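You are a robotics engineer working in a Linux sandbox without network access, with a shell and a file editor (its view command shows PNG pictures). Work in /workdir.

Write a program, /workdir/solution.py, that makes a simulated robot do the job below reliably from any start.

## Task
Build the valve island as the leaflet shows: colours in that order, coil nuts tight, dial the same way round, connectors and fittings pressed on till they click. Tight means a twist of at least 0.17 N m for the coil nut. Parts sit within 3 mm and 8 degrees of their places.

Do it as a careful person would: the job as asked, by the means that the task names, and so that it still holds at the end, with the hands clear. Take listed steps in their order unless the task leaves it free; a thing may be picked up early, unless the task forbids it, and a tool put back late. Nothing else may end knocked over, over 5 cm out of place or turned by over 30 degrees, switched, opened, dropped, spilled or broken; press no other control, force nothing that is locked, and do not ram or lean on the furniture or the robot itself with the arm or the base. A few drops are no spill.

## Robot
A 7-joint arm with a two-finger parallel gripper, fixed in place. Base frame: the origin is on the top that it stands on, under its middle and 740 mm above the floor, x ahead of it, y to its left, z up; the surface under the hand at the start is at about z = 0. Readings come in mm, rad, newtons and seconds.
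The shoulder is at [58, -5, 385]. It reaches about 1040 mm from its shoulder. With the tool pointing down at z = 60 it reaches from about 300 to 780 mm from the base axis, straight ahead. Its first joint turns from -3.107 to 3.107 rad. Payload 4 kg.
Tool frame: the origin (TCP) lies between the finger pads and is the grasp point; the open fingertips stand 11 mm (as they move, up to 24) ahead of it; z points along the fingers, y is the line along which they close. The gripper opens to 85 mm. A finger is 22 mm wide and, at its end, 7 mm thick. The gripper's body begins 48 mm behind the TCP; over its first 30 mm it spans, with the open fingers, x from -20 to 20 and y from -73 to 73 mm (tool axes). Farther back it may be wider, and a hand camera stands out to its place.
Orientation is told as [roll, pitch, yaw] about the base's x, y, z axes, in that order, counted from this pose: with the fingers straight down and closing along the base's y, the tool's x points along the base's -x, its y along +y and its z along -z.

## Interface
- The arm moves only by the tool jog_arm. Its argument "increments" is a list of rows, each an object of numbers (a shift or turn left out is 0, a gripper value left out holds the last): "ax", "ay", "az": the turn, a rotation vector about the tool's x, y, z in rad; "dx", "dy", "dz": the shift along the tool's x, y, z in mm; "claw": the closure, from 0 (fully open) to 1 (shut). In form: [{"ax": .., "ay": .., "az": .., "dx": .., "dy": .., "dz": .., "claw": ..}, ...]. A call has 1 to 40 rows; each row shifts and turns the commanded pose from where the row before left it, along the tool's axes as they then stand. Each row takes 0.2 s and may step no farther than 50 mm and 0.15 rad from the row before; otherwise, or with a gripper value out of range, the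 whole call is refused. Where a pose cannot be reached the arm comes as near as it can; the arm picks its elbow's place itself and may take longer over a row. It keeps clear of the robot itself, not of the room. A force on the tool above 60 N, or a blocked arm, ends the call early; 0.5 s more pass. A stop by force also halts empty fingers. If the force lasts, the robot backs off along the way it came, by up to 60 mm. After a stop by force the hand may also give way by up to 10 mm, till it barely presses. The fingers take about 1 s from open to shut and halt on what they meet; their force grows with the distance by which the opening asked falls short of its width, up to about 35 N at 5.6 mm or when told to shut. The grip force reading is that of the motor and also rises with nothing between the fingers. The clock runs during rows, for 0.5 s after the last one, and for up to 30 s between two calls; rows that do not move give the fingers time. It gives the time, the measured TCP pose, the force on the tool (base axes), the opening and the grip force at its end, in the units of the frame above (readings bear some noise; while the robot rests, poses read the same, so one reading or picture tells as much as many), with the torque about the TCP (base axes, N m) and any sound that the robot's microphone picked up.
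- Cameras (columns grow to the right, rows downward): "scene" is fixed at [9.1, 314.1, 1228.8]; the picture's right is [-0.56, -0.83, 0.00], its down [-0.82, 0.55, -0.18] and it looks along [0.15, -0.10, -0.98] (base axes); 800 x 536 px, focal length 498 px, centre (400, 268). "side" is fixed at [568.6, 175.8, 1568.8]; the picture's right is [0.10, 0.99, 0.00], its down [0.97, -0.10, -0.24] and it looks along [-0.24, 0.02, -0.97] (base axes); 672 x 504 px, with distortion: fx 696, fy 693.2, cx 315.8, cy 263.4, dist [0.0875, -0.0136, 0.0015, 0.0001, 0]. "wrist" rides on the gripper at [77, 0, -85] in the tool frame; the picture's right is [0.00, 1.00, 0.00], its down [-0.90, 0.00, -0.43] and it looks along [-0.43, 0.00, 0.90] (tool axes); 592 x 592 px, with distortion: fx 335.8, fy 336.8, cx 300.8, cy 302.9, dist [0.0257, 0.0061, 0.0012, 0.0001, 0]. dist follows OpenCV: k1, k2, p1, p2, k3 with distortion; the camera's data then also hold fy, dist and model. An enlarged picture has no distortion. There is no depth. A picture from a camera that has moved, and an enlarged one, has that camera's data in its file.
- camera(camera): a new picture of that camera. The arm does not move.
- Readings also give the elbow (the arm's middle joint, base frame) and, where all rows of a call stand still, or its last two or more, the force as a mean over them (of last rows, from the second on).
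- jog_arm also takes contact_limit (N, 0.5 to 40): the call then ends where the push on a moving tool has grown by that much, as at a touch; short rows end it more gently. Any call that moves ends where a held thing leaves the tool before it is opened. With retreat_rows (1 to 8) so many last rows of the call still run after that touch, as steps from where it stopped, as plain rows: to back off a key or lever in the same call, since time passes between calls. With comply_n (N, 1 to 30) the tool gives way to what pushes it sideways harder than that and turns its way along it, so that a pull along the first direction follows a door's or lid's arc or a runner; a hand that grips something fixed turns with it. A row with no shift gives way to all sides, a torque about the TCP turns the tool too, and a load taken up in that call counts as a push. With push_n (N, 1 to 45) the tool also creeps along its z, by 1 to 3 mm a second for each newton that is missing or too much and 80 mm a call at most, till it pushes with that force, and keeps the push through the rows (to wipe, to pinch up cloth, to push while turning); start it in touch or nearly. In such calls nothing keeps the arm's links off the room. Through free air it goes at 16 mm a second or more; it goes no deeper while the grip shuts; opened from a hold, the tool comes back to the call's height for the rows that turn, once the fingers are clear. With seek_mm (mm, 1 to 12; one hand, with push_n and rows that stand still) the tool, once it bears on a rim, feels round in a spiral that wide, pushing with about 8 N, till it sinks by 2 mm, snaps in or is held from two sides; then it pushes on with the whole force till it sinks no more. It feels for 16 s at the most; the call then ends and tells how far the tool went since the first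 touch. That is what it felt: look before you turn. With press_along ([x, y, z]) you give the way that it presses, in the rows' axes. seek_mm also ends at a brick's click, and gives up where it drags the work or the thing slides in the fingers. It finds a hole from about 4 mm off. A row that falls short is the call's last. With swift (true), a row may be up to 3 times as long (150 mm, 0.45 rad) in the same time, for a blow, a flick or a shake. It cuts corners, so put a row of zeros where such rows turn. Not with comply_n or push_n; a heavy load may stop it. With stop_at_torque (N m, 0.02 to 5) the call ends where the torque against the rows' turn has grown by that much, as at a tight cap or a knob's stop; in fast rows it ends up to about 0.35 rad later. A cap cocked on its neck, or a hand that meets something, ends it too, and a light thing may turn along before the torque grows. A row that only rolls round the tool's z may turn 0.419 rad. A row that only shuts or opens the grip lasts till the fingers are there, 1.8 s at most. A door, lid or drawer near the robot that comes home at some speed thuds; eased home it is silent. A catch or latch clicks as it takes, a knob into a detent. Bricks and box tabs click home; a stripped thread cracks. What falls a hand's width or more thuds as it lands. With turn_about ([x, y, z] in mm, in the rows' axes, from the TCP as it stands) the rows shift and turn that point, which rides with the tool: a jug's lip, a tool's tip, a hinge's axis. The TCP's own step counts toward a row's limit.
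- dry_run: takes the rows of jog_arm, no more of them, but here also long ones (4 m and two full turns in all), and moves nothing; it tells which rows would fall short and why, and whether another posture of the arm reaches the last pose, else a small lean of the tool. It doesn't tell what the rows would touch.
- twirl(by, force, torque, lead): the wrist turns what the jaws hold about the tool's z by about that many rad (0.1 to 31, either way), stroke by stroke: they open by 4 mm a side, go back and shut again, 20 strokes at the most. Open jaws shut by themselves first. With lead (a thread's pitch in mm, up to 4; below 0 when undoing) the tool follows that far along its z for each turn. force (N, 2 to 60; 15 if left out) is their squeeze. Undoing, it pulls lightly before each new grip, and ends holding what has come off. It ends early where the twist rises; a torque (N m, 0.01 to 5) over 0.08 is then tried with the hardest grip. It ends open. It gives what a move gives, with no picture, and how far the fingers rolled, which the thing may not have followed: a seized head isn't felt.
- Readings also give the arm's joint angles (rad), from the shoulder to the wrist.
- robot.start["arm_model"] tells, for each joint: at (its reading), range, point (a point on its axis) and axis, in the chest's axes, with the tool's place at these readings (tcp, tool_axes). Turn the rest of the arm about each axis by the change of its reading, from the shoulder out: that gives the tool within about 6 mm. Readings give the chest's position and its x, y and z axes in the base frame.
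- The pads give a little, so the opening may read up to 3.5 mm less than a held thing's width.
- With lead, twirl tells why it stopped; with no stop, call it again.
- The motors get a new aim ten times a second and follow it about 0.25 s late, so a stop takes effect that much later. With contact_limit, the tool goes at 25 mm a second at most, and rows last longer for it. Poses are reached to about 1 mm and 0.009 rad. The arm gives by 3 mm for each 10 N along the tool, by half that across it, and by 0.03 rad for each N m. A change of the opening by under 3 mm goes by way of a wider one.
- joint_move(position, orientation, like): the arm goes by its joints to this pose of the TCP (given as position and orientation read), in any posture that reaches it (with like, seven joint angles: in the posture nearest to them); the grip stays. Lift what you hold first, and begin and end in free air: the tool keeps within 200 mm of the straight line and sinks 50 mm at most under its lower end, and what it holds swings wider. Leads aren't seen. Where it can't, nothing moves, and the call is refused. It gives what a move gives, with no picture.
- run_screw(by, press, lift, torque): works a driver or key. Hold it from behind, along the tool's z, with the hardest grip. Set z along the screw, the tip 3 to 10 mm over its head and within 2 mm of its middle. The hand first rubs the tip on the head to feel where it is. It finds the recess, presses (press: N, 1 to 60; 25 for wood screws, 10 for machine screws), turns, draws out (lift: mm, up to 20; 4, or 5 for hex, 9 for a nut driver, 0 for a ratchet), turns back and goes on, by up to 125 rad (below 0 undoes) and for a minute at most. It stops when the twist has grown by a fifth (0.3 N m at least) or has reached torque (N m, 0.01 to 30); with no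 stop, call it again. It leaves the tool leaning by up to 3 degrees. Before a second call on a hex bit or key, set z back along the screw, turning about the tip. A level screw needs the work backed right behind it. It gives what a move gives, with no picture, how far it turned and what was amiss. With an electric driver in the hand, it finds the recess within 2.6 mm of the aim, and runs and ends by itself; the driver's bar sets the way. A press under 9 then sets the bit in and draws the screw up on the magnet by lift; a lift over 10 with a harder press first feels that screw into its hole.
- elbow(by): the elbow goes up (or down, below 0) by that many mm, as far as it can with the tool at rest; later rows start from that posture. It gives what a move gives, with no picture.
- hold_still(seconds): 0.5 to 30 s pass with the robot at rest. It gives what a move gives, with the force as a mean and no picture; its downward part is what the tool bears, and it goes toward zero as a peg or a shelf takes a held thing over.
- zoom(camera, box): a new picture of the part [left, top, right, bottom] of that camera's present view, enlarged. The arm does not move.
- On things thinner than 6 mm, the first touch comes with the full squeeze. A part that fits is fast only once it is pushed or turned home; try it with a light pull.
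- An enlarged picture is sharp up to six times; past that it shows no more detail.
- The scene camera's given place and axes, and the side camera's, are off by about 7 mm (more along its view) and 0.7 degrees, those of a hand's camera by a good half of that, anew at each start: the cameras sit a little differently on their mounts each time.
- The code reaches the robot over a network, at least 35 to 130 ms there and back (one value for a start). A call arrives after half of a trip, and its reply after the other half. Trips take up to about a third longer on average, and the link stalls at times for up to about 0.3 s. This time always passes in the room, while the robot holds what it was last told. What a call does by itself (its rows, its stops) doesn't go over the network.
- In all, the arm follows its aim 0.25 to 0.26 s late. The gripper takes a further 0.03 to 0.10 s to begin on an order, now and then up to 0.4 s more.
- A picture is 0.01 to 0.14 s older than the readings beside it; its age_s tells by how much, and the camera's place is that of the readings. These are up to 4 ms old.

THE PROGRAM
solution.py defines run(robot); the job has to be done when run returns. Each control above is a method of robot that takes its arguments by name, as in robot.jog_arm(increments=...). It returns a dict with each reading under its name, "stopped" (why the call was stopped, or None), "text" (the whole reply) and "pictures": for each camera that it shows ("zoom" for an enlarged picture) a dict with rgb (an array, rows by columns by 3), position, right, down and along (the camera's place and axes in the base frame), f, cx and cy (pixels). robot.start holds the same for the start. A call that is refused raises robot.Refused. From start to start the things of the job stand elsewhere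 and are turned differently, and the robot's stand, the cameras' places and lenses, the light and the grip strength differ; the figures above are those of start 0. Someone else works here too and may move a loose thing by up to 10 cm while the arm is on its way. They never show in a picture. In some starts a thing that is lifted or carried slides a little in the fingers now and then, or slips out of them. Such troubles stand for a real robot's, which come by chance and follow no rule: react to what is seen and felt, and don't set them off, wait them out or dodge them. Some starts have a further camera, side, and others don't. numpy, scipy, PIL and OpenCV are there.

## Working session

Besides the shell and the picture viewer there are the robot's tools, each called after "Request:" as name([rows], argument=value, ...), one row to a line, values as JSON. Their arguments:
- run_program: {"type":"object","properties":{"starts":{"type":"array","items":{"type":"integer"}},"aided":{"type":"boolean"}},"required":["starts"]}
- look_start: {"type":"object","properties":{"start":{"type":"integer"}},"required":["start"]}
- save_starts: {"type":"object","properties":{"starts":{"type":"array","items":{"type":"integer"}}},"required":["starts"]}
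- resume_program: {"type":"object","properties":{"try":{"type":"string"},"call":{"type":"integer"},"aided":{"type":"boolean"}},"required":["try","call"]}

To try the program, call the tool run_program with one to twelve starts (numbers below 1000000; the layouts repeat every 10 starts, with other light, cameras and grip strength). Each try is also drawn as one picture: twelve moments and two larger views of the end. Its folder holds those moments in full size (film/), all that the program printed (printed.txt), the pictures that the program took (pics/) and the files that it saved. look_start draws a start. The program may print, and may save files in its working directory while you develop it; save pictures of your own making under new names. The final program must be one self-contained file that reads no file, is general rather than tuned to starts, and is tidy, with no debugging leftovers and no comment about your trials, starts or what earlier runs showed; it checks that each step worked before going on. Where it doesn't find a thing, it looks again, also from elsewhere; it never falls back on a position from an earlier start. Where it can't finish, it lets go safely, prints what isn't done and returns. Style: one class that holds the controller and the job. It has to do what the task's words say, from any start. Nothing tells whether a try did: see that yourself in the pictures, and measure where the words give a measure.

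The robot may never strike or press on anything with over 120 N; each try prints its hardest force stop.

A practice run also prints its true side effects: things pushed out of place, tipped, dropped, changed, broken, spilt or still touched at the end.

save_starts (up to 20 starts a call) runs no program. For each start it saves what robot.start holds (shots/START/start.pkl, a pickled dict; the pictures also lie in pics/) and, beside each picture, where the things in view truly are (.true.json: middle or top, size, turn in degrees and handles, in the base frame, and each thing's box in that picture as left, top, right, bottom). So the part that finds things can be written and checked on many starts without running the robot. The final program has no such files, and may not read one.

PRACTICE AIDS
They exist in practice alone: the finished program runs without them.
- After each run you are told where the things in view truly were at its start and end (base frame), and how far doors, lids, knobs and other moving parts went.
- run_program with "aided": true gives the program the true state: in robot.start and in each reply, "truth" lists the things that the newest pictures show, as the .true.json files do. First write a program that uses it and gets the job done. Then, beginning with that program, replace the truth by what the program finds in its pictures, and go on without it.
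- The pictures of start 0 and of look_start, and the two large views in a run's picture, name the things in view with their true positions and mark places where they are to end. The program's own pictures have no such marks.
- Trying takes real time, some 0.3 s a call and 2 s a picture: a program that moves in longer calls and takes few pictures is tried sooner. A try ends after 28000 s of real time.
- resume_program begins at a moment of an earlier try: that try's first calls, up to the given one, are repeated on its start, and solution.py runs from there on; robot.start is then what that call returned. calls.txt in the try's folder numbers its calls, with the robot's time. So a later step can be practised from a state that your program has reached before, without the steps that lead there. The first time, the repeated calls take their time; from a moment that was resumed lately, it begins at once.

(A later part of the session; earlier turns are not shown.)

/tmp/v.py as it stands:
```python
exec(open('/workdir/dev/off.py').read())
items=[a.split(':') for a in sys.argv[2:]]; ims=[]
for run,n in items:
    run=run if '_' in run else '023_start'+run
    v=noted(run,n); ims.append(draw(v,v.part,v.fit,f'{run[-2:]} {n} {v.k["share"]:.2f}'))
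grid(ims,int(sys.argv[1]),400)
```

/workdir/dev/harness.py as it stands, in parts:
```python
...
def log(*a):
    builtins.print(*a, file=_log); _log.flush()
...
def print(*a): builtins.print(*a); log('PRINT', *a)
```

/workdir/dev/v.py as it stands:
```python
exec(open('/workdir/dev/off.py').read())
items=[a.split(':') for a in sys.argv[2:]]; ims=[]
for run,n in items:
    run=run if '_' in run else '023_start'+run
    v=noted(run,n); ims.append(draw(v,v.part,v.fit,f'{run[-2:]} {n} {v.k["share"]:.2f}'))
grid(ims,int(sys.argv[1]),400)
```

Request:
run_program(starts=[84,85,86,87,88,89,90,91,92,93,94,95])

```text
start 84: the program ran to its end; ended at 2117 s after 1080 calls; force stops 0; side effects: none; picture: runs/036_start84/film.png
truly, at the start (base frame, mm): valve body middle [241.0, 381.0, 12.0], turned 27.0 degrees; solenoid coil middle [158.0, 293.0, 15.0], turned 79.0 degrees; valve body middle [410.0, 257.0, 12.0], turned -167.0 degrees; solenoid coil middle [145.0, 473.0, 15.0], turned 73.0 degrees; valve body middle [281.0, 530.0, 12.0], turned 16.0 degrees; solenoid coil middle [396.0, 421.0, 15.0], turned -159.0 degrees; valve body middle [505.0, 519.0, 12.0], turned -171.0 degrees; solenoid coil middle [335.0, 334.0, 15.0], turned 125.0 degrees; coil nut middle [390.0, -33.0, 7.0], turned 97.0 degrees; coil connector middle [573.0, -219.0, 13.0], turned -54.0 degrees; coil nut middle [383.0, -116.0, 7.0], turned 163.0 degrees; coil connector middle [388.0, 42.0, 13.0], turned 75.0 degrees; coil nut middle [173.0, -309.0, 7.0], turned -89.0 degrees; coil connector middle [559.0, -371.0, 13.0], turned 129.0 degrees; coil nut middle [262.0, -377.0, 7.0], turned 36.0 degrees; coil connector middle [381.0, -193.0, 13.0], turned -61.0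 degrees
truly, at the end (base frame, mm): valve body middle [287.0, 210.0, 50.0], turned -90.0 degrees; solenoid coil middle [288.0, 210.0, 77.0], turned -90.0 degrees; valve body middle [287.0, 156.0, 50.0], turned -91.0 degrees; solenoid coil middle [287.0, 48.0, 77.0], turned -90.0 degrees; valve body middle [288.0, 102.0, 50.0], turned -90.0 degrees; solenoid coil middle [287.0, 102.0, 77.0], turned -90.0 degrees; valve body middle [287.0, 48.0, 50.0], turned -90.0 degrees; solenoid coil middle [287.0, 156.0, 77.0], turned -91.0 degrees; coil nut middle [302.0, 210.0, 99.0], turned 86.0 degrees; coil connector middle [265.0, 102.0, 90.0], turned -90.0 degrees; coil nut middle [302.0, 156.0, 99.0], turned 163.0 degrees; coil connector middle [266.0, 210.0, 89.0], turned -90.0 degrees; coil nut middle [302.0, 102.0, 99.0], turned -61.0 degrees; coil connector middle [265.0, 48.0, 90.0], turned -91.0 degrees; coil nut middle [302.0, 48.0, 99.0], turned 83.0 degrees; coil connector middle [265.0, 156.0, 90.0], turned -90.0 degrees
red body: it slipped out of the fingers
connector: it lies badly in the fingers
The valve island is built.

start 85: the program ran to its end; ended at 1945 s after 1036 calls; force stops 0; side effects: none; picture: runs/036_start85/film.png
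truly, at the start (base frame, mm): valve body middle [111.0, 525.0, 12.0], turned -78.0 degrees; solenoid coil middle [246.0, 516.0, 15.0], turned 9.0 degrees; valve body middle [373.0, 409.0, 12.0], turned -42.0 degrees; solenoid coil middle [482.0, 501.0, 15.0], turned -155.0 degrees; valve body middle [443.0, 257.0, 12.0], turned 31.0 degrees; solenoid coil middle [370.0, 75.0, 15.0], turned -175.0 degrees; valve body middle [14.0, 363.0, 12.0], turned -31.0 degrees; solenoid coil middle [247.0, 383.0, 15.0], turned 119.0 degrees; coil nut middle [325.0, -459.0, 7.0], turned -172.0 degrees; coil connector middle [254.0, -219.0, 13.0], turned -6.0 degrees; coil nut middle [209.0, -127.0, 7.0], turned 149.0 degrees; coil connector middle [503.0, -484.0, 13.0], turned -65.0 degrees; coil nut middle [388.0, -392.0, 7.0], turned 132.0 degrees; coil connector middle [159.0, -431.0, 13.0], turned 176.0 degrees; coil nut middle [307.0, -235.0, 7.0], turned -35.0 degrees; coil connector middle [363.0, -256.0, 13.0], turned -24.0 degrees
truly, at the end (base frame, mm): valve body middle [287.0, 160.0, 50.0], turned -90.0 degrees; solenoid coil middle [287.0, 52.0, 77.0], turned -90.0 degrees; valve body middle [288.0, 106.0, 50.0], turned -90.0 degrees; solenoid coil middle [287.0, -2.0, 77.0], turned -90.0 degrees; valve body middle [287.0, 52.0, 50.0], turned -90.0 degrees; solenoid coil middle [287.0, 160.0, 77.0], turned -90.0 degrees; valve body middle [287.0, -2.0, 50.0], turned -90.0 degrees; solenoid coil middle [287.0, 106.0, 77.0], turned -90.0 degrees; coil nut middle [302.0, 52.0, 99.0], turned -130.0 degrees; coil connector middle [265.0, 160.0, 89.0], turned -90.0 degrees; coil nut middle [302.0, 106.0, 99.0], turned 131.0 degrees; coil connector middle [265.0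, -2.0, 90.0], turned -89.0 degrees; coil nut middle [302.0, -2.0, 99.0], turned 159.0 degrees; coil connector middle [265.0, 52.0, 89.0], turned -90.0 degrees; coil nut middle [302.0, 160.0, 99.0], turned -8.0 degrees; coil connector middle [265.0, 106.0, 89.0], turned -90.0 degrees
The valve island is built.

start 86: the program ran to its end; ended at 1999 s after 1022 calls; force stops 0; side effects: none; picture: runs/036_start86/film.png
truly, at the start (base frame, mm): valve body middle [155.0, 518.0, 12.0], turned 129.0 degrees; solenoid coil middle [406.0, -20.0, 15.0], turned 84.0 degrees; valve body middle [407.0, 92.0, 12.0], turned 61.0 degrees; solenoid coil middle [91.0, 242.0, 15.0], turned -50.0 degrees; valve body middle [308.0, 442.0, 12.0], turned 64.0 degrees; solenoid coil middle [198.0, 370.0, 15.0], turned 116.0 degrees; valve body middle [609.0, 272.0, 12.0], turned 83.0 degrees; solenoid coil middle [321.0, 235.0, 15.0], turned 156.0 degrees; coil nut middle [363.0, -359.0, 7.0], turned 140.0 degrees; coil connector middle [415.0, -358.0, 13.0], turned 48.0 degrees; coil nut middle [153.0, -183.0, 7.0], turned 18.0 degrees; coil connector middle [514.0, -409.0, 13.0], turned -101.0 degrees; coil nut middle [273.0, -453.0, 7.0], turned 111.0 degrees; coil connector middle [111.0, -326.0, 13.0], turned -68.0 degrees; coil nut middle [120.0, -390.0, 7.0], turned 85.0 degrees; coil connector middle [409.0, -482.0, 13.0], turned -124.0 degrees
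truly, at the end (base frame, mm): valve body middle [287.0, 110.0, 50.0], turned -90.0 degrees; solenoid coil middle [287.0, 109.0, 77.0], turned -90.0 degrees; valve body middle [287.0, 56.0, 50.0], turned -90.0 degrees; solenoid coil middle [287.0, 2.0, 77.0], turned -90.0 degrees; valve body middle [287.0, 2.0, 50.0], turned -90.0 degrees; solenoid coil middle [287.0, -52.0, 77.0], turned -90.0 degrees; valve body middle [287.0, -52.0, 50.0], turned -90.0 degrees; solenoid coil middle [288.0, 56.0, 77.0], turned -90.0 degrees; coil nut middle [302.0, -52.0, 99.0], turned 167.0 degrees; coil connector middle [265.0, 110.0, 89.0], turned -90.0 degrees; coil nut middle [302.0, 110.0, 99.0], turned -3.0 degrees; coil connector middle [265.0, 2.0, 90.0], turned -89.0 degrees; coil nut middle [302.0, 2.0, 99.0], turned 151.0 degrees; coil connector middle [266.0, 56.0, 90.0], turned -90.0 degrees; coil nut middle [302.0, 56.0, 99.0], turned 141.0 degrees; coil connector middle [265.0, -52.0, 89.0], turned -90.0 degrees
The valve island is built.

start 87: the program ran to its end; ended at 2332 s after 1192 calls; force stops 0; side effects: none; picture: runs/036_start87/film.png
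truly, at the start (base frame, mm): valve body middle [162.0, 609.0, 12.0], turned -40.0 degrees; solenoid coil middle [185.0, 409.0, 15.0], turned 160.0 degrees; valve body middle [159.0, 249.0, 12.0], turned 24.0 degrees; solenoid coil middle [290.0, 680.0, 15.0], turned -114.0 degrees; valve body middle [403.0, 611.0, 12.0], turned -95.0 degrees; solenoid coil middle [455.0, 537.0, 15.0], turned 6.0 degrees; valve body middle [322.0, 496.0, 12.0], turned -61.0 degrees; solenoid coil middle [428.0, 345.0, 15.0], turned 174.0 degrees; coil nut middle [258.0, -221.0, 7.0], turned -125.0 degrees; coil connector middle [416.0, 270.0, 13.0], turned -79.0 degrees; coil nut middle [278.0, -103.0, 7.0], turned -59.0 degrees; coil connector middle [505.0, -252.0, 13.0], turned -35.0 degrees; coil nut middle [567.0, -105.0, 7.0], turned 120.0 degrees; coil connector middle [286.0, -166.0, 13.0], turned -114.0 degrees; coil nut middle [347.0, -225.0, 7.0], turned 31.0 degrees; coil connector middle [456.0, -134.0, 13.0], turned -157.0 degrees
truly, at the end (base frame, mm): valve body middle [287.0, 310.0, 50.0], turned -90.0 degrees; solenoid coil middle [287.0, 256.0, 77.0], turned -90.0 degrees; valve body middle [287.0, 256.0, 50.0], turned -90.0 degrees; solenoid coil middle [287.0, 148.0, 77.0], turned -90.0 degrees; valve body middle [287.0, 202.0, 50.0], turned -90.0 degrees; solenoid coil middle [287.0, 202.0, 77.0], turned -90.0 degrees; valve body middle [287.0, 148.0, 50.0], turned -90.0 degrees; solenoid coil middle [287.0, 310.0, 77.0], turned -90.0 degrees; coil nut middle [302.0, 202.0, 99.0], turned -93.0 degrees; coil connector middle [265.0, 310.0, 89.0], turned -90.0 degrees; coil nut middle [302.0, 310.0, 99.0], turned -67.0 degrees; coil connector middle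 [265.0, 148.0, 90.0], turned -90.0 degrees; coil nut middle [302.0, 256.0, 99.0], turned -171.0 degrees; coil connector middle [265.0, 256.0, 89.0], turned -90.0 degrees; coil nut middle [302.0, 148.0, 99.0], turned 61.0 degrees; coil connector middle [265.0, 202.0, 90.0], turned -90.0 degrees
blue body: it slipped out of the fingers
nut: it slipped out of the fingers
nut: it slipped out of the fingers
The valve island is built.

start 88: the program ran to its end; ended at 1937 s after 1006 calls; force stops 0; side effects: none; picture: runs/036_start88/film.png
truly, at the start (base frame, mm): valve body middle [533.0, 447.0, 12.0], turned -149.0 degrees; solenoid coil middle [428.0, 115.0, 15.0], turned -41.0 degrees; valve body middle [441.0, 368.0, 12.0], turned 60.0 degrees; solenoid coil middle [184.0, 300.0, 15.0], turned 131.0 degrees; valve body middle [157.0, 395.0, 12.0], turned -52.0 degrees; solenoid coil middle [331.0, 503.0, 15.0], turned -7.0 degrees; valve body middle [299.0, 399.0, 12.0], turned 153.0 degrees; solenoid coil middle [361.0, 651.0, 15.0], turned -120.0 degrees; coil nut middle [122.0, -268.0, 7.0], turned 59.0 degrees; coil connector middle [373.0, -252.0, 13.0], turned -126.0 degrees; coil nut middle [397.0, -162.0, 7.0], turned -177.0 degrees; coil connector middle [393.0, -90.0, 13.0], turned 155.0 degrees; coil nut middle [452.0, -377.0, 7.0], turned -173.0 degrees; coil connector middle [293.0, -254.0, 13.0], turned -143.0 degrees; coil nut middle [466.0, -292.0, 7.0], turned -116.0 degrees; coil connector middle [43.0, -171.0, 13.0], turned 125.0 degrees
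truly, at the end (base frame, mm): valve body middle [287.0, 210.0, 50.0], turned -90.0 degrees; solenoid coil middle [288.0, 210.0, 77.0], turned -90.0 degrees; valve body middle [287.0, 156.0, 50.0], turned -90.0 degrees; solenoid coil middle [288.0, 156.0, 77.0], turned -90.0 degrees; valve body middle [287.0, 102.0, 50.0], turned -90.0 degrees; solenoid coil middle [287.0, 102.0, 77.0], turned -90.0 degrees; valve body middle [287.0, 48.0, 50.0], turned -90.0 degrees; solenoid coil middle [287.0, 48.0, 77.0], turned -90.0 degrees; coil nut middle [302.0, 156.0, 99.0], turned 115.0 degrees; coil connector middle [265.0, 48.0, 90.0], turned -90.0 degrees; coil nut middle [302.0, 48.0, 99.0], turned -155.0 degrees; coil connector middle [265.0, 102.0, 90.0], turned -90.0 degrees; coil nut middle [302.0, 102.0, 99.0], turned -103.0 degrees; coil connector middle [266.0, 156.0, 90.0], turned -90.0 degrees; bronze silencer middle [312.0, -8.0, 59.0], turned 104.0 degrees; bronze silencer middle [264.0, -8.0, 59.0], turned -84.0 degrees
coil: it is no longer where it was seen
The valve island is built.

start 89: the program ran to its end; ended at 2018 s after 1051 calls; force stops 0; side effects: none; picture: runs/036_start89/film.png
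truly, at the start (base frame, mm): valve body middle [346.0, 618.0, 12.0], turned 134.0 degrees; solenoid coil middle [462.0, 420.0, 15.0], turned -31.0 degrees; valve body middle [191.0, 603.0, 12.0], turned -13.0 degrees; solenoid coil middle [142.0, 379.0, 15.0], turned 120.0 degrees; valve body middle [262.0, 424.0, 12.0], turned 8.0 degrees; solenoid coil middle [320.0, 429.0, 15.0], turned -5.0 degrees; valve body middle [542.0, 514.0, 12.0], turned 60.0 degrees; solenoid coil middle [314.0, 527.0, 15.0], turned -29.0 degrees; coil nut middle [63.0, -276.0, 7.0], turned 16.0 degrees; coil connector middle [179.0, 148.0, 13.0], turned -128.0 degrees; coil nut middle [402.0, 211.0, 7.0], turned 124.0 degrees; coil connector middle [141.0, -70.0, 13.0], turned 22.0 degrees; coil nut middle [424.0, -118.0, 7.0], turned -134.0 degrees; coil connector middle [310.0, -277.0, 13.0], turned -102.0 degrees; coil nut middle [321.0, -87.0, 7.0], turned -91.0 degrees; coil connector middle [383.0, 9.0, 13.0], turned -9.0 degrees
truly, at the end (base frame, mm): valve body middle [287.0, 310.0, 50.0], turned -90.0 degrees; solenoid coil middle [287.0, 202.0, 77.0], turned -90.0 degrees; valve body middle [287.0, 256.0, 50.0], turned -90.0 degrees; solenoid coil middle [287.0, 310.0, 77.0], turned -90.0 degrees; valve body middle [288.0, 202.0, 50.0], turned -90.0 degrees; solenoid coil middle [287.0, 256.0, 77.0], turned -90.0 degrees; valve body middle [287.0, 148.0, 50.0], turned -90.0 degrees; solenoid coil middle [287.0, 148.0, 77.0], turned -90.0 degrees; coil nut middle [302.0, 148.0, 99.0], turned 84.0 degrees; coil connector middle [265.0, 256.0, 90.0], turned -90.0 degrees; coil nut middle [302.0, 310.0, 99.0], turned 74.0 degrees; coil connector middle [265.0, 310.0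, 89.0], turned -90.0 degrees; coil nut middle [302.0, 202.0, 99.0], turned -137.0 degrees; coil connector middle [265.0, 202.0, 89.0], turned -90.0 degrees; coil nut middle [302.0, 256.0, 99.0], turned -97.0 degrees; coil connector middle [266.0, 148.0, 89.0], turned -90.0 degrees
The valve island is built.

start 90: the program ran to its end; ended at 2127 s after 1066 calls; force stops 0; side effects: none; picture: runs/036_start90/film.png
truly, at the start (base frame, mm): valve body middle [174.0, 583.0, 12.0], turned 109.0 degrees; solenoid coil middle [76.0, 306.0, 15.0], turned -141.0 degrees; valve body middle [519.0, 459.0, 12.0], turned -158.0 degrees; solenoid coil middle [365.0, 431.0, 15.0], turned -114.0 degrees; valve body middle [306.0, 654.0, 12.0], turned 171.0 degrees; solenoid coil middle [218.0, 440.0, 15.0], turned -40.0 degrees; valve body middle [373.0, 524.0, 12.0], turned -28.0 degrees; solenoid coil middle [424.0, 684.0, 15.0], turned 15.0 degrees; coil nut middle [379.0, -239.0, 7.0], turned 104.0 degrees; coil connector middle [178.0, 146.0, 13.0], turned -12.0 degrees; coil nut middle [489.0, -114.0, 7.0], turned -155.0 degrees; coil connector middle [68.0, -192.0, 13.0], turned 30.0 degrees; coil nut middle [222.0, -257.0, 7.0], turned 163.0 degrees; coil connector middle [407.0, -49.0, 13.0], turned -68.0 degrees; coil nut middle [322.0, -290.0, 7.0], turned 68.0 degrees; coil connector middle [157.0, -175.0, 13.0], turned 78.0 degrees
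truly, at the end (base frame, mm): valve body middle [288.0, 310.0, 50.0], turned -90.0 degrees; solenoid coil middle [287.0, 310.0, 77.0], turned -90.0 degrees; valve body middle [287.0, 256.0, 50.0], turned -90.0 degrees; solenoid coil middle [287.0, 256.0, 77.0], turned -90.0 degrees; valve body middle [287.0, 202.0, 50.0], turned -90.0 degrees; solenoid coil middle [287.0, 202.0, 77.0], turned -90.0 degrees; valve body middle [287.0, 148.0, 50.0], turned -90.0 degrees; solenoid coil middle [287.0, 148.0, 77.0], turned -90.0 degrees; coil nut middle [302.0, 256.0, 99.0], turned 112.0 degrees; coil connector middle [265.0, 310.0, 89.0], turned -90.0 degrees; coil nut middle [302.0, 310.0, 99.0], turned -178.0 degrees; coil connector middle [265.0, 148.0, 89.0], turned -90.0 degrees; coil nut middle [302.0, 202.0, 99.0], turned -159.0 degrees; coil connector middle [265.0, 256.0, 89.0], turned -90.0 degrees; coil nut middle [302.0, 148.0, 99.0], turned 89.0 degrees; coil connector middle [265.0, 202.0, 89.0], turned -90.0 degrees
The valve island is built.

start 91: the program ran to its end; ended at 3670 s after 2091 calls; force stops 0; side effects: none; picture: runs/036_start91/film.png
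truly, at the start (base frame, mm): valve body middle [373.0, 597.0, 12.0], turned 51.0 degrees; solenoid coil middle [477.0, 467.0, 15.0], turned 96.0 degrees; valve body middle [271.0, 647.0, 12.0], turned -174.0 degrees; solenoid coil middle [250.0, 409.0, 15.0], turned -45.0 degrees; valve body middle [133.0, 429.0, 12.0], turned -152.0 degrees; solenoid coil middle [317.0, 323.0, 15.0], turned 85.0 degrees; valve body middle [413.0, 178.0, 12.0], turned 111.0 degrees; solenoid coil middle [369.0, 438.0, 15.0], turned 76.0 degrees; coil nut middle [168.0, -311.0, 7.0], turned -113.0 degrees; coil connector middle [463.0, -438.0, 13.0], turned -63.0 degrees; coil nut middle [447.0, -222.0, 7.0], turned 135.0 degrees; coil connector middle [448.0, 3.0, 13.0], turned -91.0 degrees; coil nut middle [260.0, -196.0, 7.0], turned 133.0 degrees; coil connector middle [385.0, -266.0, 13.0], turned 114.0 degrees; coil nut middle [376.0, -324.0, 7.0], turned -31.0 degrees; coil connector middle [147.0, -501.0, 13.0], turned -95.0 degrees
truly, at the end (base frame, mm): valve body middle [287.0, 210.0, 50.0], turned -90.0 degrees; solenoid coil middle [287.0, 48.0, 77.0], turned -90.0 degrees; valve body middle [288.0, 156.0, 50.0], turned -90.0 degrees; solenoid coil middle [287.0, 156.0, 77.0], turned -90.0 degrees; valve body middle [287.0, 102.0, 50.0], turned -90.0 degrees; solenoid coil middle [287.0, 210.0, 77.0], turned -90.0 degrees; valve body middle [287.0, 48.0, 50.0], turned -90.0 degrees; solenoid coil middle [287.0, 102.0, 77.0], turned -90.0 degrees; coil nut middle [302.0, 102.0, 99.0], turned -54.0 degrees; coil connector middle [265.0, 102.0, 89.0], turned -90.0 degrees; coil nut middle [302.0, 156.0, 99.0], turned 149.0 degrees; coil connector middle [265.0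, 210.0, 89.0], turned -90.0 degrees; coil nut middle [302.0, 210.0, 99.0], turned 161.0 degrees; coil connector middle [265.0, 156.0, 90.0], turned -90.0 degrees; coil nut middle [302.0, 48.0, 99.0], turned -1.0 degrees; coil connector middle [265.0, 48.0, 90.0], turned -90.0 degrees
coil: it slipped out of the fingers
coil: it slipped out of the fingers
coil: it slipped out of the fingers
coil: it slipped out of the fingers
coil: it slipped out of the fingers
silencer: it lies badly in the fingers
gauge: it is not seen in its seat
gauge: it is not to be found
gauge: it is not to be found
gauge: it is not to be found
gauge: it is not to be found
gauge: it is not to be found
gauge: it is not to be found
gauge: it is not to be found
gauge: it is not to be found
gauge: it is not to be found
Stopped: it is not to be found. Not mounted: gauge.

start 92: the program ran to its end; ended at 2335 s after 1213 calls; force stops 0; side effects: none; picture: runs/036_start92/film.png
truly, at the start (base frame, mm): valve body middle [136.0, 571.0, 12.0], turned -140.0 degrees; solenoid coil middle [377.0, 400.0, 15.0], turned -92.0 degrees; valve body middle [375.0, 488.0, 12.0], turned 57.0 degrees; solenoid coil middle [179.0, 403.0, 15.0], turned 6.0 degrees; valve body middle [208.0, 649.0, 12.0], turned -83.0 degrees; solenoid coil middle [559.0, 639.0, 15.0], turned 104.0 degrees; valve body middle [529.0, 447.0, 12.0], turned -50.0 degrees; solenoid coil middle [386.0, 197.0, 15.0], turned 72.0 degrees; coil nut middle [250.0, -146.0, 7.0], turned -127.0 degrees; coil connector middle [363.0, -226.0, 13.0], turned 16.0 degrees; coil nut middle [456.0, -272.0, 7.0], turned -129.0 degrees; coil connector middle [546.0, -243.0, 13.0], turned -93.0 degrees; coil nut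 middle [250.0, -208.0, 7.0], turned -76.0 degrees; coil connector middle [378.0, 108.0, 13.0], turned -3.0 degrees; coil nut middle [115.0, -276.0, 7.0], turned -43.0 degrees; coil connector middle [145.0, -33.0, 13.0], turned -30.0 degrees
truly, at the end (base frame, mm): valve body middle [287.0, 310.0, 50.0], turned -90.0 degrees; solenoid coil middle [287.0, 256.0, 77.0], turned -90.0 degrees; valve body middle [287.0, 256.0, 50.0], turned -90.0 degrees; solenoid coil middle [287.0, 202.0, 77.0], turned -90.0 degrees; valve body middle [287.0, 202.0, 50.0], turned -90.0 degrees; solenoid coil middle [287.0, 148.0, 77.0], turned -90.0 degrees; valve body middle [287.0, 148.0, 50.0], turned -90.0 degrees; solenoid coil middle [287.0, 310.0, 77.0], turned -90.0 degrees; coil nut middle [302.0, 310.0, 99.0], turned -140.0 degrees; coil connector middle [265.0, 256.0, 89.0], turned -90.0 degrees; coil nut middle [302.0, 202.0, 99.0], turned -116.0 degrees; coil connector middle [265.0, 202.0, 89.0], turned -90.0 degrees; coil nut middle [302.0, 256.0, 99.0], turned -44.0 degrees; coil connector middle [266.0, 310.0, 90.0], turned -90.0 degrees; coil nut middle [302.0, 148.0, 99.0], turned 18.0 degrees; coil connector middle [265.0, 148.0, 89.0], turned -90.0 degrees
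red body: it slipped out of the fingers
green body: it slipped out of the fingers
green body: it slipped out of the fingers
connector: it slipped out of the fingers
The valve island is built.

start 93: the program ran to its end; ended at 1950 s after 1019 calls; force stops 0; side effects: none; picture: runs/036_start93/film.png
truly, at the start (base frame, mm): valve body middle [199.0, 392.0, 12.0], turned 133.0 degrees; solenoid coil middle [247.0, 291.0, 15.0], turned -74.0 degrees; valve body middle [386.0, 63.0, 12.0], turned -42.0 degrees; solenoid coil middle [192.0, 71.0, 15.0], turned -175.0 degrees; valve body middle [133.0, 248.0, 12.0], turned 173.0 degrees; solenoid coil middle [406.0, -101.0, 15.0], turned 147.0 degrees; valve body middle [343.0, 189.0, 12.0], turned 43.0 degrees; solenoid coil middle [458.0, 361.0, 15.0], turned 20.0 degrees; coil nut middle [421.0, -223.0, 7.0], turned -54.0 degrees; coil connector middle [395.0, -313.0, 13.0], turned 6.0 degrees; coil nut middle [163.0, -497.0, 7.0], turned 102.0 degrees; coil connector middle [384.0, -559.0, 13.0], turned 138.0 degrees; coil nut middle [160.0, -290.0, 7.0], turned -49.0 degrees; coil connector middle [333.0, -383.0, 13.0], turned -111.0 degrees; coil nut middle [470.0, -392.0, 7.0], turned 23.0 degrees; coil connector middle [323.0, -638.0, 13.0], turned 3.0 degrees
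truly, at the end (base frame, mm): valve body middle [287.0, 10.0, 50.0], turned -90.0 degrees; solenoid coil middle [287.0, -44.0, 77.0], turned -90.0 degrees; valve body middle [287.0, -44.0, 50.0], turned -90.0 degrees; solenoid coil middle [287.0, -98.0, 77.0], turned -90.0 degrees; valve body middle [287.0, -98.0, 50.0], turned -90.0 degrees; solenoid coil middle [287.0, 10.0, 77.0], turned -90.0 degrees; valve body middle [287.0, -152.0, 50.0], turned -90.0 degrees; solenoid coil middle [287.0, -152.0, 77.0], turned -90.0 degrees; coil nut middle [302.0, 10.0, 99.0], turned -41.0 degrees; coil connector middle [265.0, 10.0, 89.0], turned -90.0 degrees; coil nut middle [302.0, -152.0, 99.0], turned 157.0 degrees; coil connector middle [266.0, -98.0, 90.0], turned -90.0 degrees; coil nut middle [302.0, -44.0, 99.0], turned 4.0 degrees; coil connector middle [266.0, -44.0, 89.0], turned -90.0 degrees; coil nut middle [302.0, -98.0, 99.0], turned 82.0 degrees; coil connector middle [266.0, -152.0, 89.0], turned -90.0 degrees
The valve island is built.

start 94: the program ran to its end; ended at 1992 s after 1000 calls; force stops 0; side effects: none; picture: runs/036_start94/film.png
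truly, at the start (base frame, mm): valve body middle [241.0, 381.0, 12.0], turned 27.0 degrees; solenoid coil middle [158.0, 293.0, 15.0], turned 79.0 degrees; valve body middle [410.0, 257.0, 12.0], turned -167.0 degrees; solenoid coil middle [145.0, 473.0, 15.0], turned 73.0 degrees; valve body middle [281.0, 530.0, 12.0], turned 16.0 degrees; solenoid coil middle [396.0, 421.0, 15.0], turned -159.0 degrees; valve body middle [505.0, 519.0, 12.0], turned -171.0 degrees; solenoid coil middle [335.0, 334.0, 15.0], turned 125.0 degrees; coil nut middle [390.0, -33.0, 7.0], turned 97.0 degrees; coil connector middle [573.0, -219.0, 13.0], turned -54.0 degrees; coil nut middle [383.0, -116.0, 7.0], turned 163.0 degrees; coil connector middle [388.0, 42.0, 13.0], turned 74.0 degrees; coil nut middle [173.0, -309.0, 7.0], turned -89.0 degrees; coil connector middle [558.0, -371.0, 13.0], turned 129.0 degrees; coil nut middle [262.0, -377.0, 7.0], turned 36.0 degrees; coil connector middle [381.0, -193.0, 13.0], turned -61.0 degrees
truly, at the end (base frame, mm): valve body middle [287.0, 210.0, 50.0], turned -90.0 degrees; solenoid coil middle [287.0, 210.0, 77.0], turned -90.0 degrees; valve body middle [288.0, 156.0, 50.0], turned -90.0 degrees; solenoid coil middle [288.0, 48.0, 77.0], turned -90.0 degrees; valve body middle [287.0, 102.0, 50.0], turned -90.0 degrees; solenoid coil middle [287.0, 102.0, 77.0], turned -90.0 degrees; valve body middle [287.0, 48.0, 50.0], turned -90.0 degrees; solenoid coil middle [287.0, 156.0, 77.0], turned -90.0 degrees; coil nut middle [302.0, 210.0, 99.0], turned 78.0 degrees; coil connector middle [265.0, 48.0, 90.0], turned -90.0 degrees; coil nut middle [302.0, 156.0, 99.0], turned 159.0 degrees; coil connector middle [265.0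, 210.0, 89.0], turned -90.0 degrees; coil nut middle [302.0, 102.0, 99.0], turned -63.0 degrees; coil connector middle [266.0, 102.0, 89.0], turned -91.0 degrees; coil nut middle [302.0, 48.0, 99.0], turned 78.0 degrees; coil connector middle [265.0, 156.0, 89.0], turned -90.0 degrees
green body: it is no longer where it was seen
The valve island is built.

start 95: the program ran to its end; ended at 2105 s after 1090 calls; force stops 0; side effects: none; picture: runs/036_start95/film.png
truly, at the start (base frame, mm): valve body middle [111.0, 525.0, 12.0], turned -78.0 degrees; solenoid coil middle [246.0, 516.0, 15.0], turned 9.0 degrees; valve body middle [373.0, 409.0, 12.0], turned -42.0 degrees; solenoid coil middle [482.0, 501.0, 15.0], turned -155.0 degrees; valve body middle [443.0, 257.0, 12.0], turned 31.0 degrees; solenoid coil middle [370.0, 75.0, 15.0], turned -175.0 degrees; valve body middle [14.0, 363.0, 12.0], turned -31.0 degrees; solenoid coil middle [247.0, 383.0, 15.0], turned 119.0 degrees; coil nut middle [325.0, -459.0, 7.0], turned -172.0 degrees; coil connector middle [254.0, -219.0, 13.0], turned -6.0 degrees; coil nut middle [209.0, -127.0, 7.0], turned 149.0 degrees; coil connector middle [503.0, -484.0, 13.0], turned -65.0 degrees; coil nut middle [388.0, -392.0, 7.0], turned 132.0 degrees; coil connector middle [159.0, -431.0, 13.0], turned 176.0 degrees; coil nut middle [307.0, -235.0, 7.0], turned -35.0 degrees; coil connector middle [363.0, -256.0, 13.0], turned -24.0 degrees
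truly, at the end (base frame, mm): valve body middle [287.0, 160.0, 50.0], turned -90.0 degrees; solenoid coil middle [288.0, 52.0, 77.0], turned -90.0 degrees; valve body middle [288.0, 106.0, 50.0], turned -90.0 degrees; solenoid coil middle [287.0, -2.0, 77.0], turned -90.0 degrees; valve body middle [287.0, 52.0, 50.0], turned -90.0 degrees; solenoid coil middle [287.0, 159.0, 77.0], turned -90.0 degrees; valve body middle [288.0, -2.0, 50.0], turned -90.0 degrees; solenoid coil middle [287.0, 106.0, 77.0], turned -90.0 degrees; coil nut middle [302.0, 52.0, 99.0], turned -124.0 degrees; coil connector middle [265.0, 159.0, 89.0], turned -90.0 degrees; coil nut middle [302.0, 106.0, 99.0], turned 133.0 degrees; coil connector middle [265.0, -2.0, 90.0], turned -90.0 degrees; coil nut middle [302.0, -2.0, 99.0], turned 159.0 degrees; coil connector middle [266.0, 52.0, 89.0], turned -89.0 degrees; coil nut middle [302.0, 160.0, 99.0], turned -6.0 degrees; coil connector middle [265.0, 106.0, 89.0], turned -90.0 degrees
silencer: it lies badly in the fingers
silencer: it lies badly in the fingers
The valve island is built.
```

```bash
cd /workdir; L=runs/036_start91/log.txt; n=$(grep -n "===== ('gauge" $L | cut -d: -f1); m=$(grep -n "not seen in its seat" $L | cut -d: -f1); sed -n "$n,$((m))p" $L | sed 's/ q \[.*\]  */ /; s/ T \[[^]]*\]//' | cut -c1-190; ls runs/036_start91/*[cd].pk | tail -5
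```

```text
===== ('gauge', None) 2364.6 1696
   1164 joint_move 0  t 2367.5 [267.5, -379.5, 144.8] [0.004, 0.45, 1.962] F [0.0, -0.2, 0.2] gap 30.8 0.1 dq 0.05  
   1165 jog_arm 1  t 2369.1 [267.4, -379.2, 144.6] [0.004, 0.45, 1.962] F [-0.3, -0.4, 0.9] gap 85.4 0.2 
   1166 hold_still 0 {'seconds': 0.5} t 2370.1 [267.4, -379.2, 144.6] [0.004, 0.45, 1.962] F [-1.0, 0.3, 0.3] gap 85.4 0.1 
located ('gauge', None) [ 287.52 -404.41    0.     -0.     -0.   -156.49] 0.95 0.1
alone (('gauge', None), np.float64(0.3))
take [ 286.68 -404.78   35.81    0.47   -2.26   23.5 ] hold [  0.91   0.    35.81   3.6   -0.   179.96]
   1169 jog_arm 1  t 2373.2 [267.4, -379.2, 144.6] [0.004, 0.45, 1.962] F [-0.3, -0.1, -0.1] gap 51.1 0.0 
   1170 joint_move 0  t 2378.4 [284.2, -406.0, 96.3] [0.0, -0.04, 0.412] F [0.0, 0.8, -0.1] gap 51.1 0.1 dq 0.00  
   1171 hold_still 0 {'seconds': 0.5} t 2379.5 [284.3, -405.8, 96.3] [0.0, -0.04, 0.412] F [-0.1, 0.7, -0.2] gap 51.1 0.0 
confirm [-0.41  0.14  0.    0.    0.    0.16] 0.9
   1173 jog_arm 13 {'contact_limit': 5} t 2382.8 [286.3, -404.8, 34.6] [0.002, -0.04, 0.412] F [-0.1, -0.2, -0.2] gap 51.1 0.0 
   1174 hold_still 0 {'seconds': 0.5} t 2383.9 [286.3, -404.9, 35.0] [0.0, -0.04, 0.412] F [-0.1, 0.2, 0.0] gap 51.1 0.1 
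confirm [0.28 0.04 0.   0.   0.   0.  ] 0.83
   1176 jog_arm 1  t 2385.8 [286.3, -404.9, 35.1] [0.0, -0.04, 0.412] F [-0.5, 0.1, 0.5] gap 37.9 23.6 
   1177 jog_arm 5  t 2387.4 [284.2, -406.6, 95.5] [0.0, -0.04, 0.412] F [0.2, -1.2, -1.5] gap 37.9 23.4 
   1178 joint_move 0  t 2388.6 [283.6, -405.9, 129.9] [0.0, -0.038, 0.412] F [-0.3, -0.5, -1.1] gap 37.9 24.0 dq 0.01  
   1179 joint_move 0  t 2394.6 [309.3, -68.3, 130.5] [0.0, -0.04, 3.137] F [0.8, 1.0, -1.0] gap 37.2 22.8 dq 0.00  
   1180 joint_move 0  t 2395.7 [309.2, -68.3, 104.2] [0.0, -0.04, 3.135] F [-0.4, 0.5, -0.6] gap 37.2 22.1 dq 0.00  
   1181 hold_still 0 {'seconds': 0.5} t 2396.8 [309.4, -68.4, 104.6] [0.0, -0.04, 3.135] F [0.5, -0.1, 0.4] gap 37.2 22.4 
in hand [ 1.84  0.22 -0.15 -0.11  0.55 -0.02] 0.47 wide [-0.52 -0.13 -4.86 -0.04 -0.67 -0.03] 0.74 gap 37.2
   1183 joint_move 0  t 2399.5 [310.7, -68.1, 109.4] [0.0, -0.052, -3.138] F [0.3, 0.6, 0.1] gap 37.2 23.0 dq 0.01  
   1184 hold_still 0 {'seconds': 0.5} t 2400.6 [310.5, -68.0, 109.3] [0.0, -0.052, -3.14] F [-1.2, 0.5, 0.1] gap 37.2 22.6 
in hand [-0.02 -0.05  0.   -0.06  0.03 -0.03] 0.74 wide [ 0.11 -0.08  0.06 -0.12 -0.17 -0.01] 0.74 gap 37.2
   1186 jog_arm 3 {'contact_limit': 6} t 2403.7 [309.5, -68.5, 93.7] [0.0, -0.054, -3.138] F [-0.1, 0.0, 0.1] gap 37.2 22.5 
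over [ -1.49   0.44 -12.11  -0.11  -0.16  -0.24]
   1187 jog_arm 8 {'contact_limit': 4} t 2406.1 [309.8, -68.3, 81.3] [0.0, -0.052, -3.14] F [-0.7, -2.7, -2.1] gap 37.2 22.7 stopped in row 8: the force on the tool changed by as much as was
click -0.23237516884309173 [-0.7, -2.7, -2.1]
   1188 jog_arm 1  t 2406.9 [309.8, -68.3, 81.3] [0.0, -0.052, -3.14] F [-1.4, -2.0, -2.5] gap 37.2 22.6 
fastened True -0.2 [-1.4, -2.0, -2.5]
   1189 jog_arm 1  t 2407.9 [310.4, -67.9, 82.4] [0.0, -0.052, -3.14] F [0.2, 0.0, -0.4] gap 46.5 0.0 
   1190 jog_arm 4  t 2409.3 [311.5, -68.5, 132.3] [0.0, -0.052, -3.14] F [0.6, -0.4, 0.1] gap 46.5 0.1 
   1191 hold_still 0 {'seconds': 0.5} t 2410.4 [311.5, -68.5, 131.8] [0.0, -0.052, -3.14] F [-0.2, -1.2, 0.2] gap 46.5 0.1 
seated [-0.12 -0.35 -0.32  0.    0.   -6.78] 0.87
   1193 joint_move 0  t 2419.7 [299.9, -90.3, 155.3] [0.323, -0.018, -0.281] F [-0.5, -0.5, 0.6] gap 46.5 0.1 dq 0.09  
   1194 jog_arm 1  t 2421.1 [299.9, -90.3, 155.3] [0.323, -0.018, -0.281] F [-0.6, 0.5, 0.5] gap 84.9 0.2 
   1195 hold_still 0 {'seconds': 0.5} t 2422.2 [299.9, -90.3, 155.3] [0.323, -0.018, -0.281] F [-0.4, 0.2, -0.9] gap 84.9 0.1 
   1196 hold_still 0 {'seconds': 0.5} t 2423.2 [299.9, -90.3, 155.3] [0.323, -0.018, -0.281] F [0.9, 0.9, 0.6] gap 84.9 0.0 
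seated [ 0.38 -0.09  0.06  0.    0.   -7.14] 0.9
PRINT gauge: it is not seen in its seat
runs/036_start91/1163d.pk
runs/036_start91/1182c.pk
runs/036_start91/1185c.pk
runs/036_start91/1192d.pk
runs/036_start91/1197d.pk
```

```bash
cd /workdir; r=036_start91; python3 dev/v.py 3 $r:1175b $r:1182c $r:1185c $r:1192d $r:1197d $r:1172b; grep -h -A40 "===== ('gauge" runs/03[56]*/log.txt runs/027*/log.txt | grep -E "^(in hand|seated)" | awk '/in hand/{printf "%s ", $(NF-2)} /seated/{printf "(%s) | ", $(NF-1)}'; grep -h -B6 "lies badly" runs/036*/log.txt | grep -v "^   " | cut -c1-150
```

```text
0.83 (0.01]) | 0.83 (0.26]) | 0.81 (0.31]) | 0.79 (-0.04]) | 0.84 (]) | 0.83 (0.27]) | 0.82 (-0.13]) | 0.9 0.83 (0.13]) | 0.82 (0.09]) | 0.85 0.85 (0.24]) | 0.84 (0.36]) | 0.81 (0.03]) | 0.83 (-0.14]) | 0.81 (0.36]) | 0.84 (-0.03]) | 0.81 (0.17]) | 0.88 0.74 0.74 (-6.78]) | (-7.14]) | 0.85 (-0.06]) | 0.83 (]) | 0.8 (-0.21]) | 0.8 (-0.03]) | 0.82 (0.15]) | 0.82 (0.21]) | 0.82 (]) | 0.82 (]) | 0.8 (0.33]) | 0.84 (0.03]) | 0.83 (0.25]) | 0.83 (0.08]) | 0.84 (-0.11]) | 0.86 0.83 (-0.28]) | in hand [ 0.37 -0.03 -0.02 -0.02 -0.44 -0.04] 0.5 wide [  4.62   0.06   0.99   0.06 -16.76  -0.02] 0.58 gap 22.1
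PRINT connector: it lies badly in the fingers
--
in hand [-0.13 -0.9  -0.04  0.07  0.15 -0.  ] 0.68 wide [ 1.75 -1.24  2.34  1.04  3.31 -0.  ] 0.79 gap 17.7
PRINT silencer: it lies badly in the fingers
--
in hand [ 0.02 -0.19 -0.02  0.12  0.12 -0.  ] 0.74 wide [ 0.87 -0.39  1.54  0.75  2.8  -0.01] 0.81 gap 17.6
PRINT silencer: it lies badly in the fingers
--
in hand [-0.42 -0.2   0.02  0.22  0.06 -0.  ] 0.72 wide [ 0.52 -1.09  2.04  2.01  1.94 -0.02] 0.82 gap 17.7
PRINT silencer: it lies badly in the fingers
```

View /tmp/m.png

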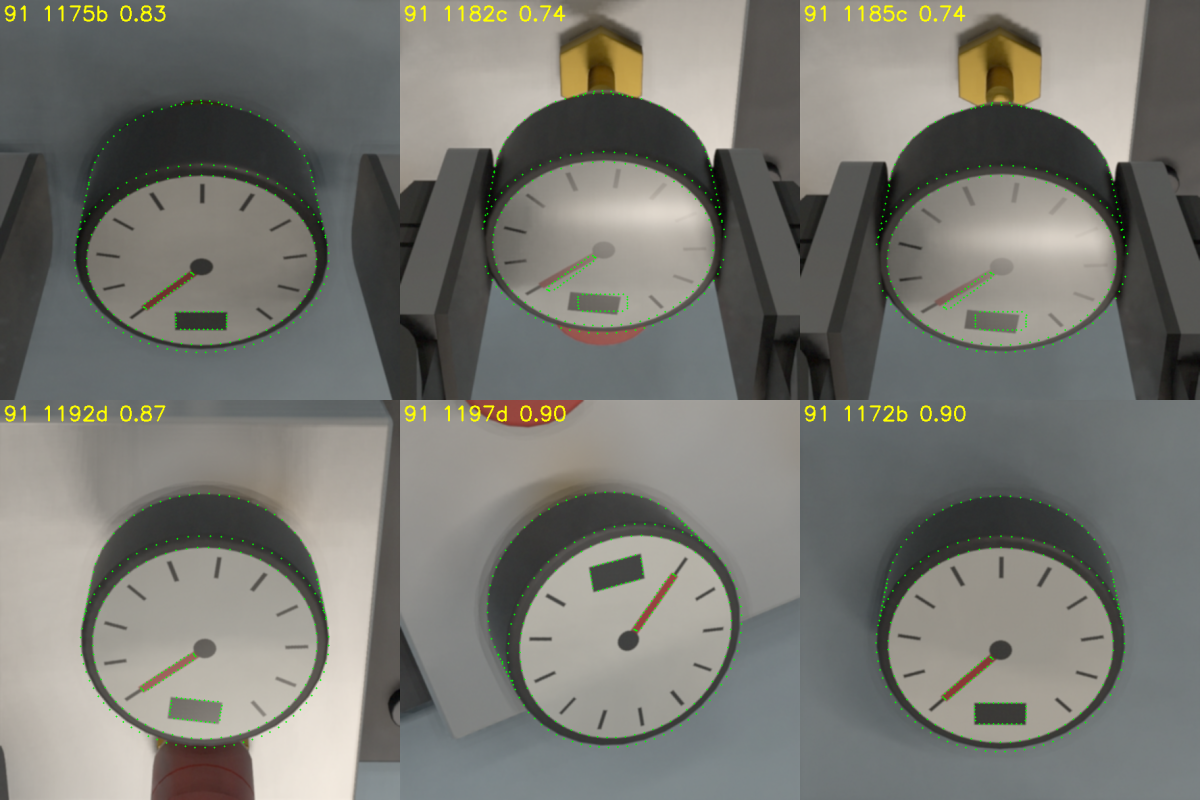

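```bash
cd /workdir; L=runs/036_start95/log.txt; n=$(grep -n "lies badly" $L | head -1 | cut -d: -f1); m=$(grep -n "===== ('cap" $L | cut -d: -f1);  sed -n "$((n-18)),$((m))p" $L | grep -E "^[a-zP=]|zoom" | cut -c1-140; grep -h -A32 "===== ('silencer" runs/03[56]*/log.txt | grep -E "^in hand" | awk '{printf "%s ", $NF}'; ls runs/036_start95/*c.pk | tail -12 | xargs -n1 basename | tr '\n' ' '
```

```text
located ('silencer', None) [398.82 -93.87   0.     0.     0.    -0.01] 0.76 1.6
alone (('silencer', None), np.float64(3.5))
take [403.45 -95.11  30.64  16.48  -2.17 164.23] hold [  4.63  -1.24  30.64  16.48  -2.17 164.24]
confirm [-0.33  0.07  0.    0.    0.   -0.  ] 0.87
confirm [-0.01  0.02  0.    0.    0.    0.  ] 0.8
in hand [ 0.02 -0.19 -0.02  0.12  0.12 -0.  ] 0.74 wide [ 0.87 -0.39  1.54  0.75  2.8  -0.01] 0.81 gap 17.6
PRINT silencer: it lies badly in the fingers
in hand [-0.07 -0.07  0.01 -0.   -0.02 -0.  ] 0.81 wide [ 0.09 -0.1   0.22  0.03  0.1   0.01] 0.81 gap 17.6
located ('silencer', None) [ 393.15 -344.6     0.      0.      0.      0.  ] 0.78 1.7
alone (('silencer', None), np.float64(3.7))
take [ 396.54 -347.99   30.64   13.49   -5.59  134.45] hold [  3.39  -3.39  30.64  13.49  -5.59 134.45]
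confirm [-0.09  0.6   0.    0.    0.    0.  ] 0.87
confirm [ 0.32 -0.4   0.    0.    0.    0.  ] 0.78
in hand [-0.42 -0.2   0.02  0.22  0.06 -0.  ] 0.72 wide [ 0.52 -1.09  2.04  2.01  1.94 -0.02] 0.82 gap 17.7
PRINT silencer: it lies badly in the fingers
in hand [-0.07 -0.04 -0.    0.07  0.06 -0.  ] 0.84 wide [-0.02 -0.08  0.2   0.42  0.42  0.01] 0.84 gap 17.7
located ('silencer', None) [ 420.9  -372.53    0.      0.      0.      0.  ] 0.78 1.7
alone None
take [ 424.29 -375.92   30.64   13.49   -5.59  134.45] hold [  3.39  -3.39  30.64  13.49  -5.59 134.45]
confirm [-0.15  0.48  0.    0.    0.    0.  ] 0.86
confirm [ 0.2  -0.16  0.    0.    0.   -0.  ] 0.78
in hand [-0.28 -0.35 -0.01  0.15  0.03 -0.  ] 0.75 wide [ 0.58 -1.12  1.79  1.7   1.69 -0.02] 0.81 gap 17.7
over [ -2.16   0.8  -12.75  -0.    -0.22  -0.05]
click 2.335952683307468 [2.0, -1.6, -2.5]
fastened True 2.3 [2.3, -1.4, -2.8]
seated [-0.08  0.52  0.05  0.    0.   -0.  ] 0.87
===== ('cap', None) 2010.2 1425
18.2 17.8 17.8 18.3 18.1 18.9 17.5 18.0 18.4 18.8 18.2 18.3 18.1 18.1 18.8 18.9 19.0 18.6 19.0 17.4 18.4 18.5 18.6 18.6 18.6 17.5 18.8 17.5 17.4 18.4 18.6 17.7 18.6 17.6 18.8 18.6 18.8 18.9 18.8 17.7 17.7 17.8 18.2 18.7 18.4 19.0 17.4 18.4 17.6 17.6 0802c.pk 0830c.pk 0868c.pk 0904c.pk 0940c.pk 0968c.pk 0973c.pk 0995c.pk 1000c.pk 1023c.pk 1052c.pk 1082c.pk 
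```

```bash
cd /workdir; r=036_start95; python3 dev/v.py 3 $r:0940c $r:0968c $r:0973c $r:0995c $r:1000c $r:1023c; python3 - <<'E'
import glob,re,numpy as np,collections
np.set_printoptions(precision=1,suppress=True,linewidth=200)
for d in sorted(glob.glob('/workdir/runs/03[56]*')+glob.glob('/workdir/runs/027*')):
    kind=None
    for l in open(d+'/log.txt'):
        if l.startswith('====='): kind=l.split("'")[1]
        m=re.match(r'in hand \[(.*?)\] (\S+) wide \[(.*?)\] (\S+) gap (\S+)',l)
        if m:
            a,b=float(m[2]),float(m[4])
            if b>a+(0.06 if a<0.75 else 0.12)-0.005 or a<0.6: print(d[-2:],str(kind)[:4],np.array(m[3].split(),float),a,b)
E
```

```text
60 coil [ 0.7  0.1 -0.6 -0.  -3.2  0. ] 0.66 0.86
60 nut [  3.5   0.2  -0.2  -0.1 -13.7   0. ] 0.71 0.89
60 nut [ 4.7 -0.2  3.8  0.  -7.3 -0. ] 0.52 0.67
60 nut [ 1.1  0.1 -4.6 -0.  -2.9 -0. ] 0.7 0.9
60 conn [-0.7 -0.3 -1.9  0.1  1.5 -0. ] 0.71 0.89
60 conn [ 13.7  -0.1  -0.3  -0.2 -14.   -0.1] 0.24 0.85
62 body [-0.4  0.9 -2.1 -0.2  2.1  0.1] 0.65 0.84
64 sile [ 0.5 -1.1  2.1  1.8  3.   0. ] 0.73 0.8
66 None [-1.8  1.1  4.1 -0.8 -1.5  0. ] 0.17 0.23
68 body [-0.9 -0.6 -2.4  0.1  2.8 -0.1] 0.65 0.83
68 coil [ 0.3 -0.1 -1.2  0.  -3.5 -0.2] 0.66 0.84
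68 conn [-0.3 -0.1 -2.3 -0.1 -2.7 -0. ] 0.71 0.89
68 sile [ 0.3 -1.7  2.   2.2  2.2 -0. ] 0.74 0.8
71 nut [ 0.1  0.4  2.9 -0.1 -3.1 -0. ] 0.67 0.84
71 conn [ 0.1  0.  -4.1  0.  -1.7  0. ] 0.58 0.85
72 nut [ 1.3  0.4  0.4 -0.1 -5.7 -0. ] 0.72 0.86
72 sile [ 1.7  0.2  2.8  1.8  3.4 -0. ] 0.64 0.77
74 coil [ 0.3 -0.4 -1.6  0.1 -4.2 -0.1] 0.66 0.86
78 coil [ 1.1 -0.5 -2.   0.1 -7.5  0. ] 0.53 0.86
78 conn [-2.2  3.7  0.1  0.1 -0.1 -0.8] 0.57 0.87
78 sile [-0.9  0.3 -4.1  0.1  0.4 -0. ] 0.73 0.8
83 body [-1.2 -0.7 -2.8  0.1  4.3  0. ] 0.7 0.89
83 conn [ 0.2  3.1 -1.   6.3  0.   0. ] 0.63 0.78
83 gaug [-0.4  0.4 -4.5 -0.1 -0.   0. ] 0.61 0.85
84 coil [ 0.4 -0.4 -1.9 -0.  -1.9  0.1] 0.73 0.9
84 conn [  4.6   0.1   1.    0.1 -16.8  -0. ] 0.5 0.58
84 conn [-11.5  -0.1 -15.4  -0.1  17.5   0.1] 0.37 0.58
84 conn [-2.8 -0.1 -1.4  0.  17.3  0.1] 0.58 0.94
85 conn [-0.7 -0.3 -6.5  0.1 -2.4 -0. ] 0.55 0.89
85 cap [ 2.  -3.2  2.6 -4.1 -2.4 -0.1] 0.6 0.66
87 body [-0.6  0.6 -2.  -0.1  2.3  0. ] 0.63 0.76
87 body [-0.8 -0.2 -2.5  0.   3.   0. ] 0.6 0.83
91 body [-0.6  0.5 -1.8 -0.1  2.1 -0. ] 0.68 0.81
91 sile [ 1.8 -1.2  2.3  1.   3.3 -0. ] 0.68 0.79
91 gaug [-0.5 -0.1 -4.9 -0.  -0.7 -0. ] 0.47 0.74
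92 coil [ 0.4  0.4 -1.4  0.1 -4.  -0.1] 0.63 0.87
92 conn [-0.1  0.1 -4.1 -0.  -1.5 -0. ] 0.57 0.89
95 sile [ 0.9 -0.4  1.5  0.8  2.8 -0. ] 0.74 0.81
95 sile [ 0.5 -1.1  2.   2.   1.9 -0. ] 0.72 0.82
```

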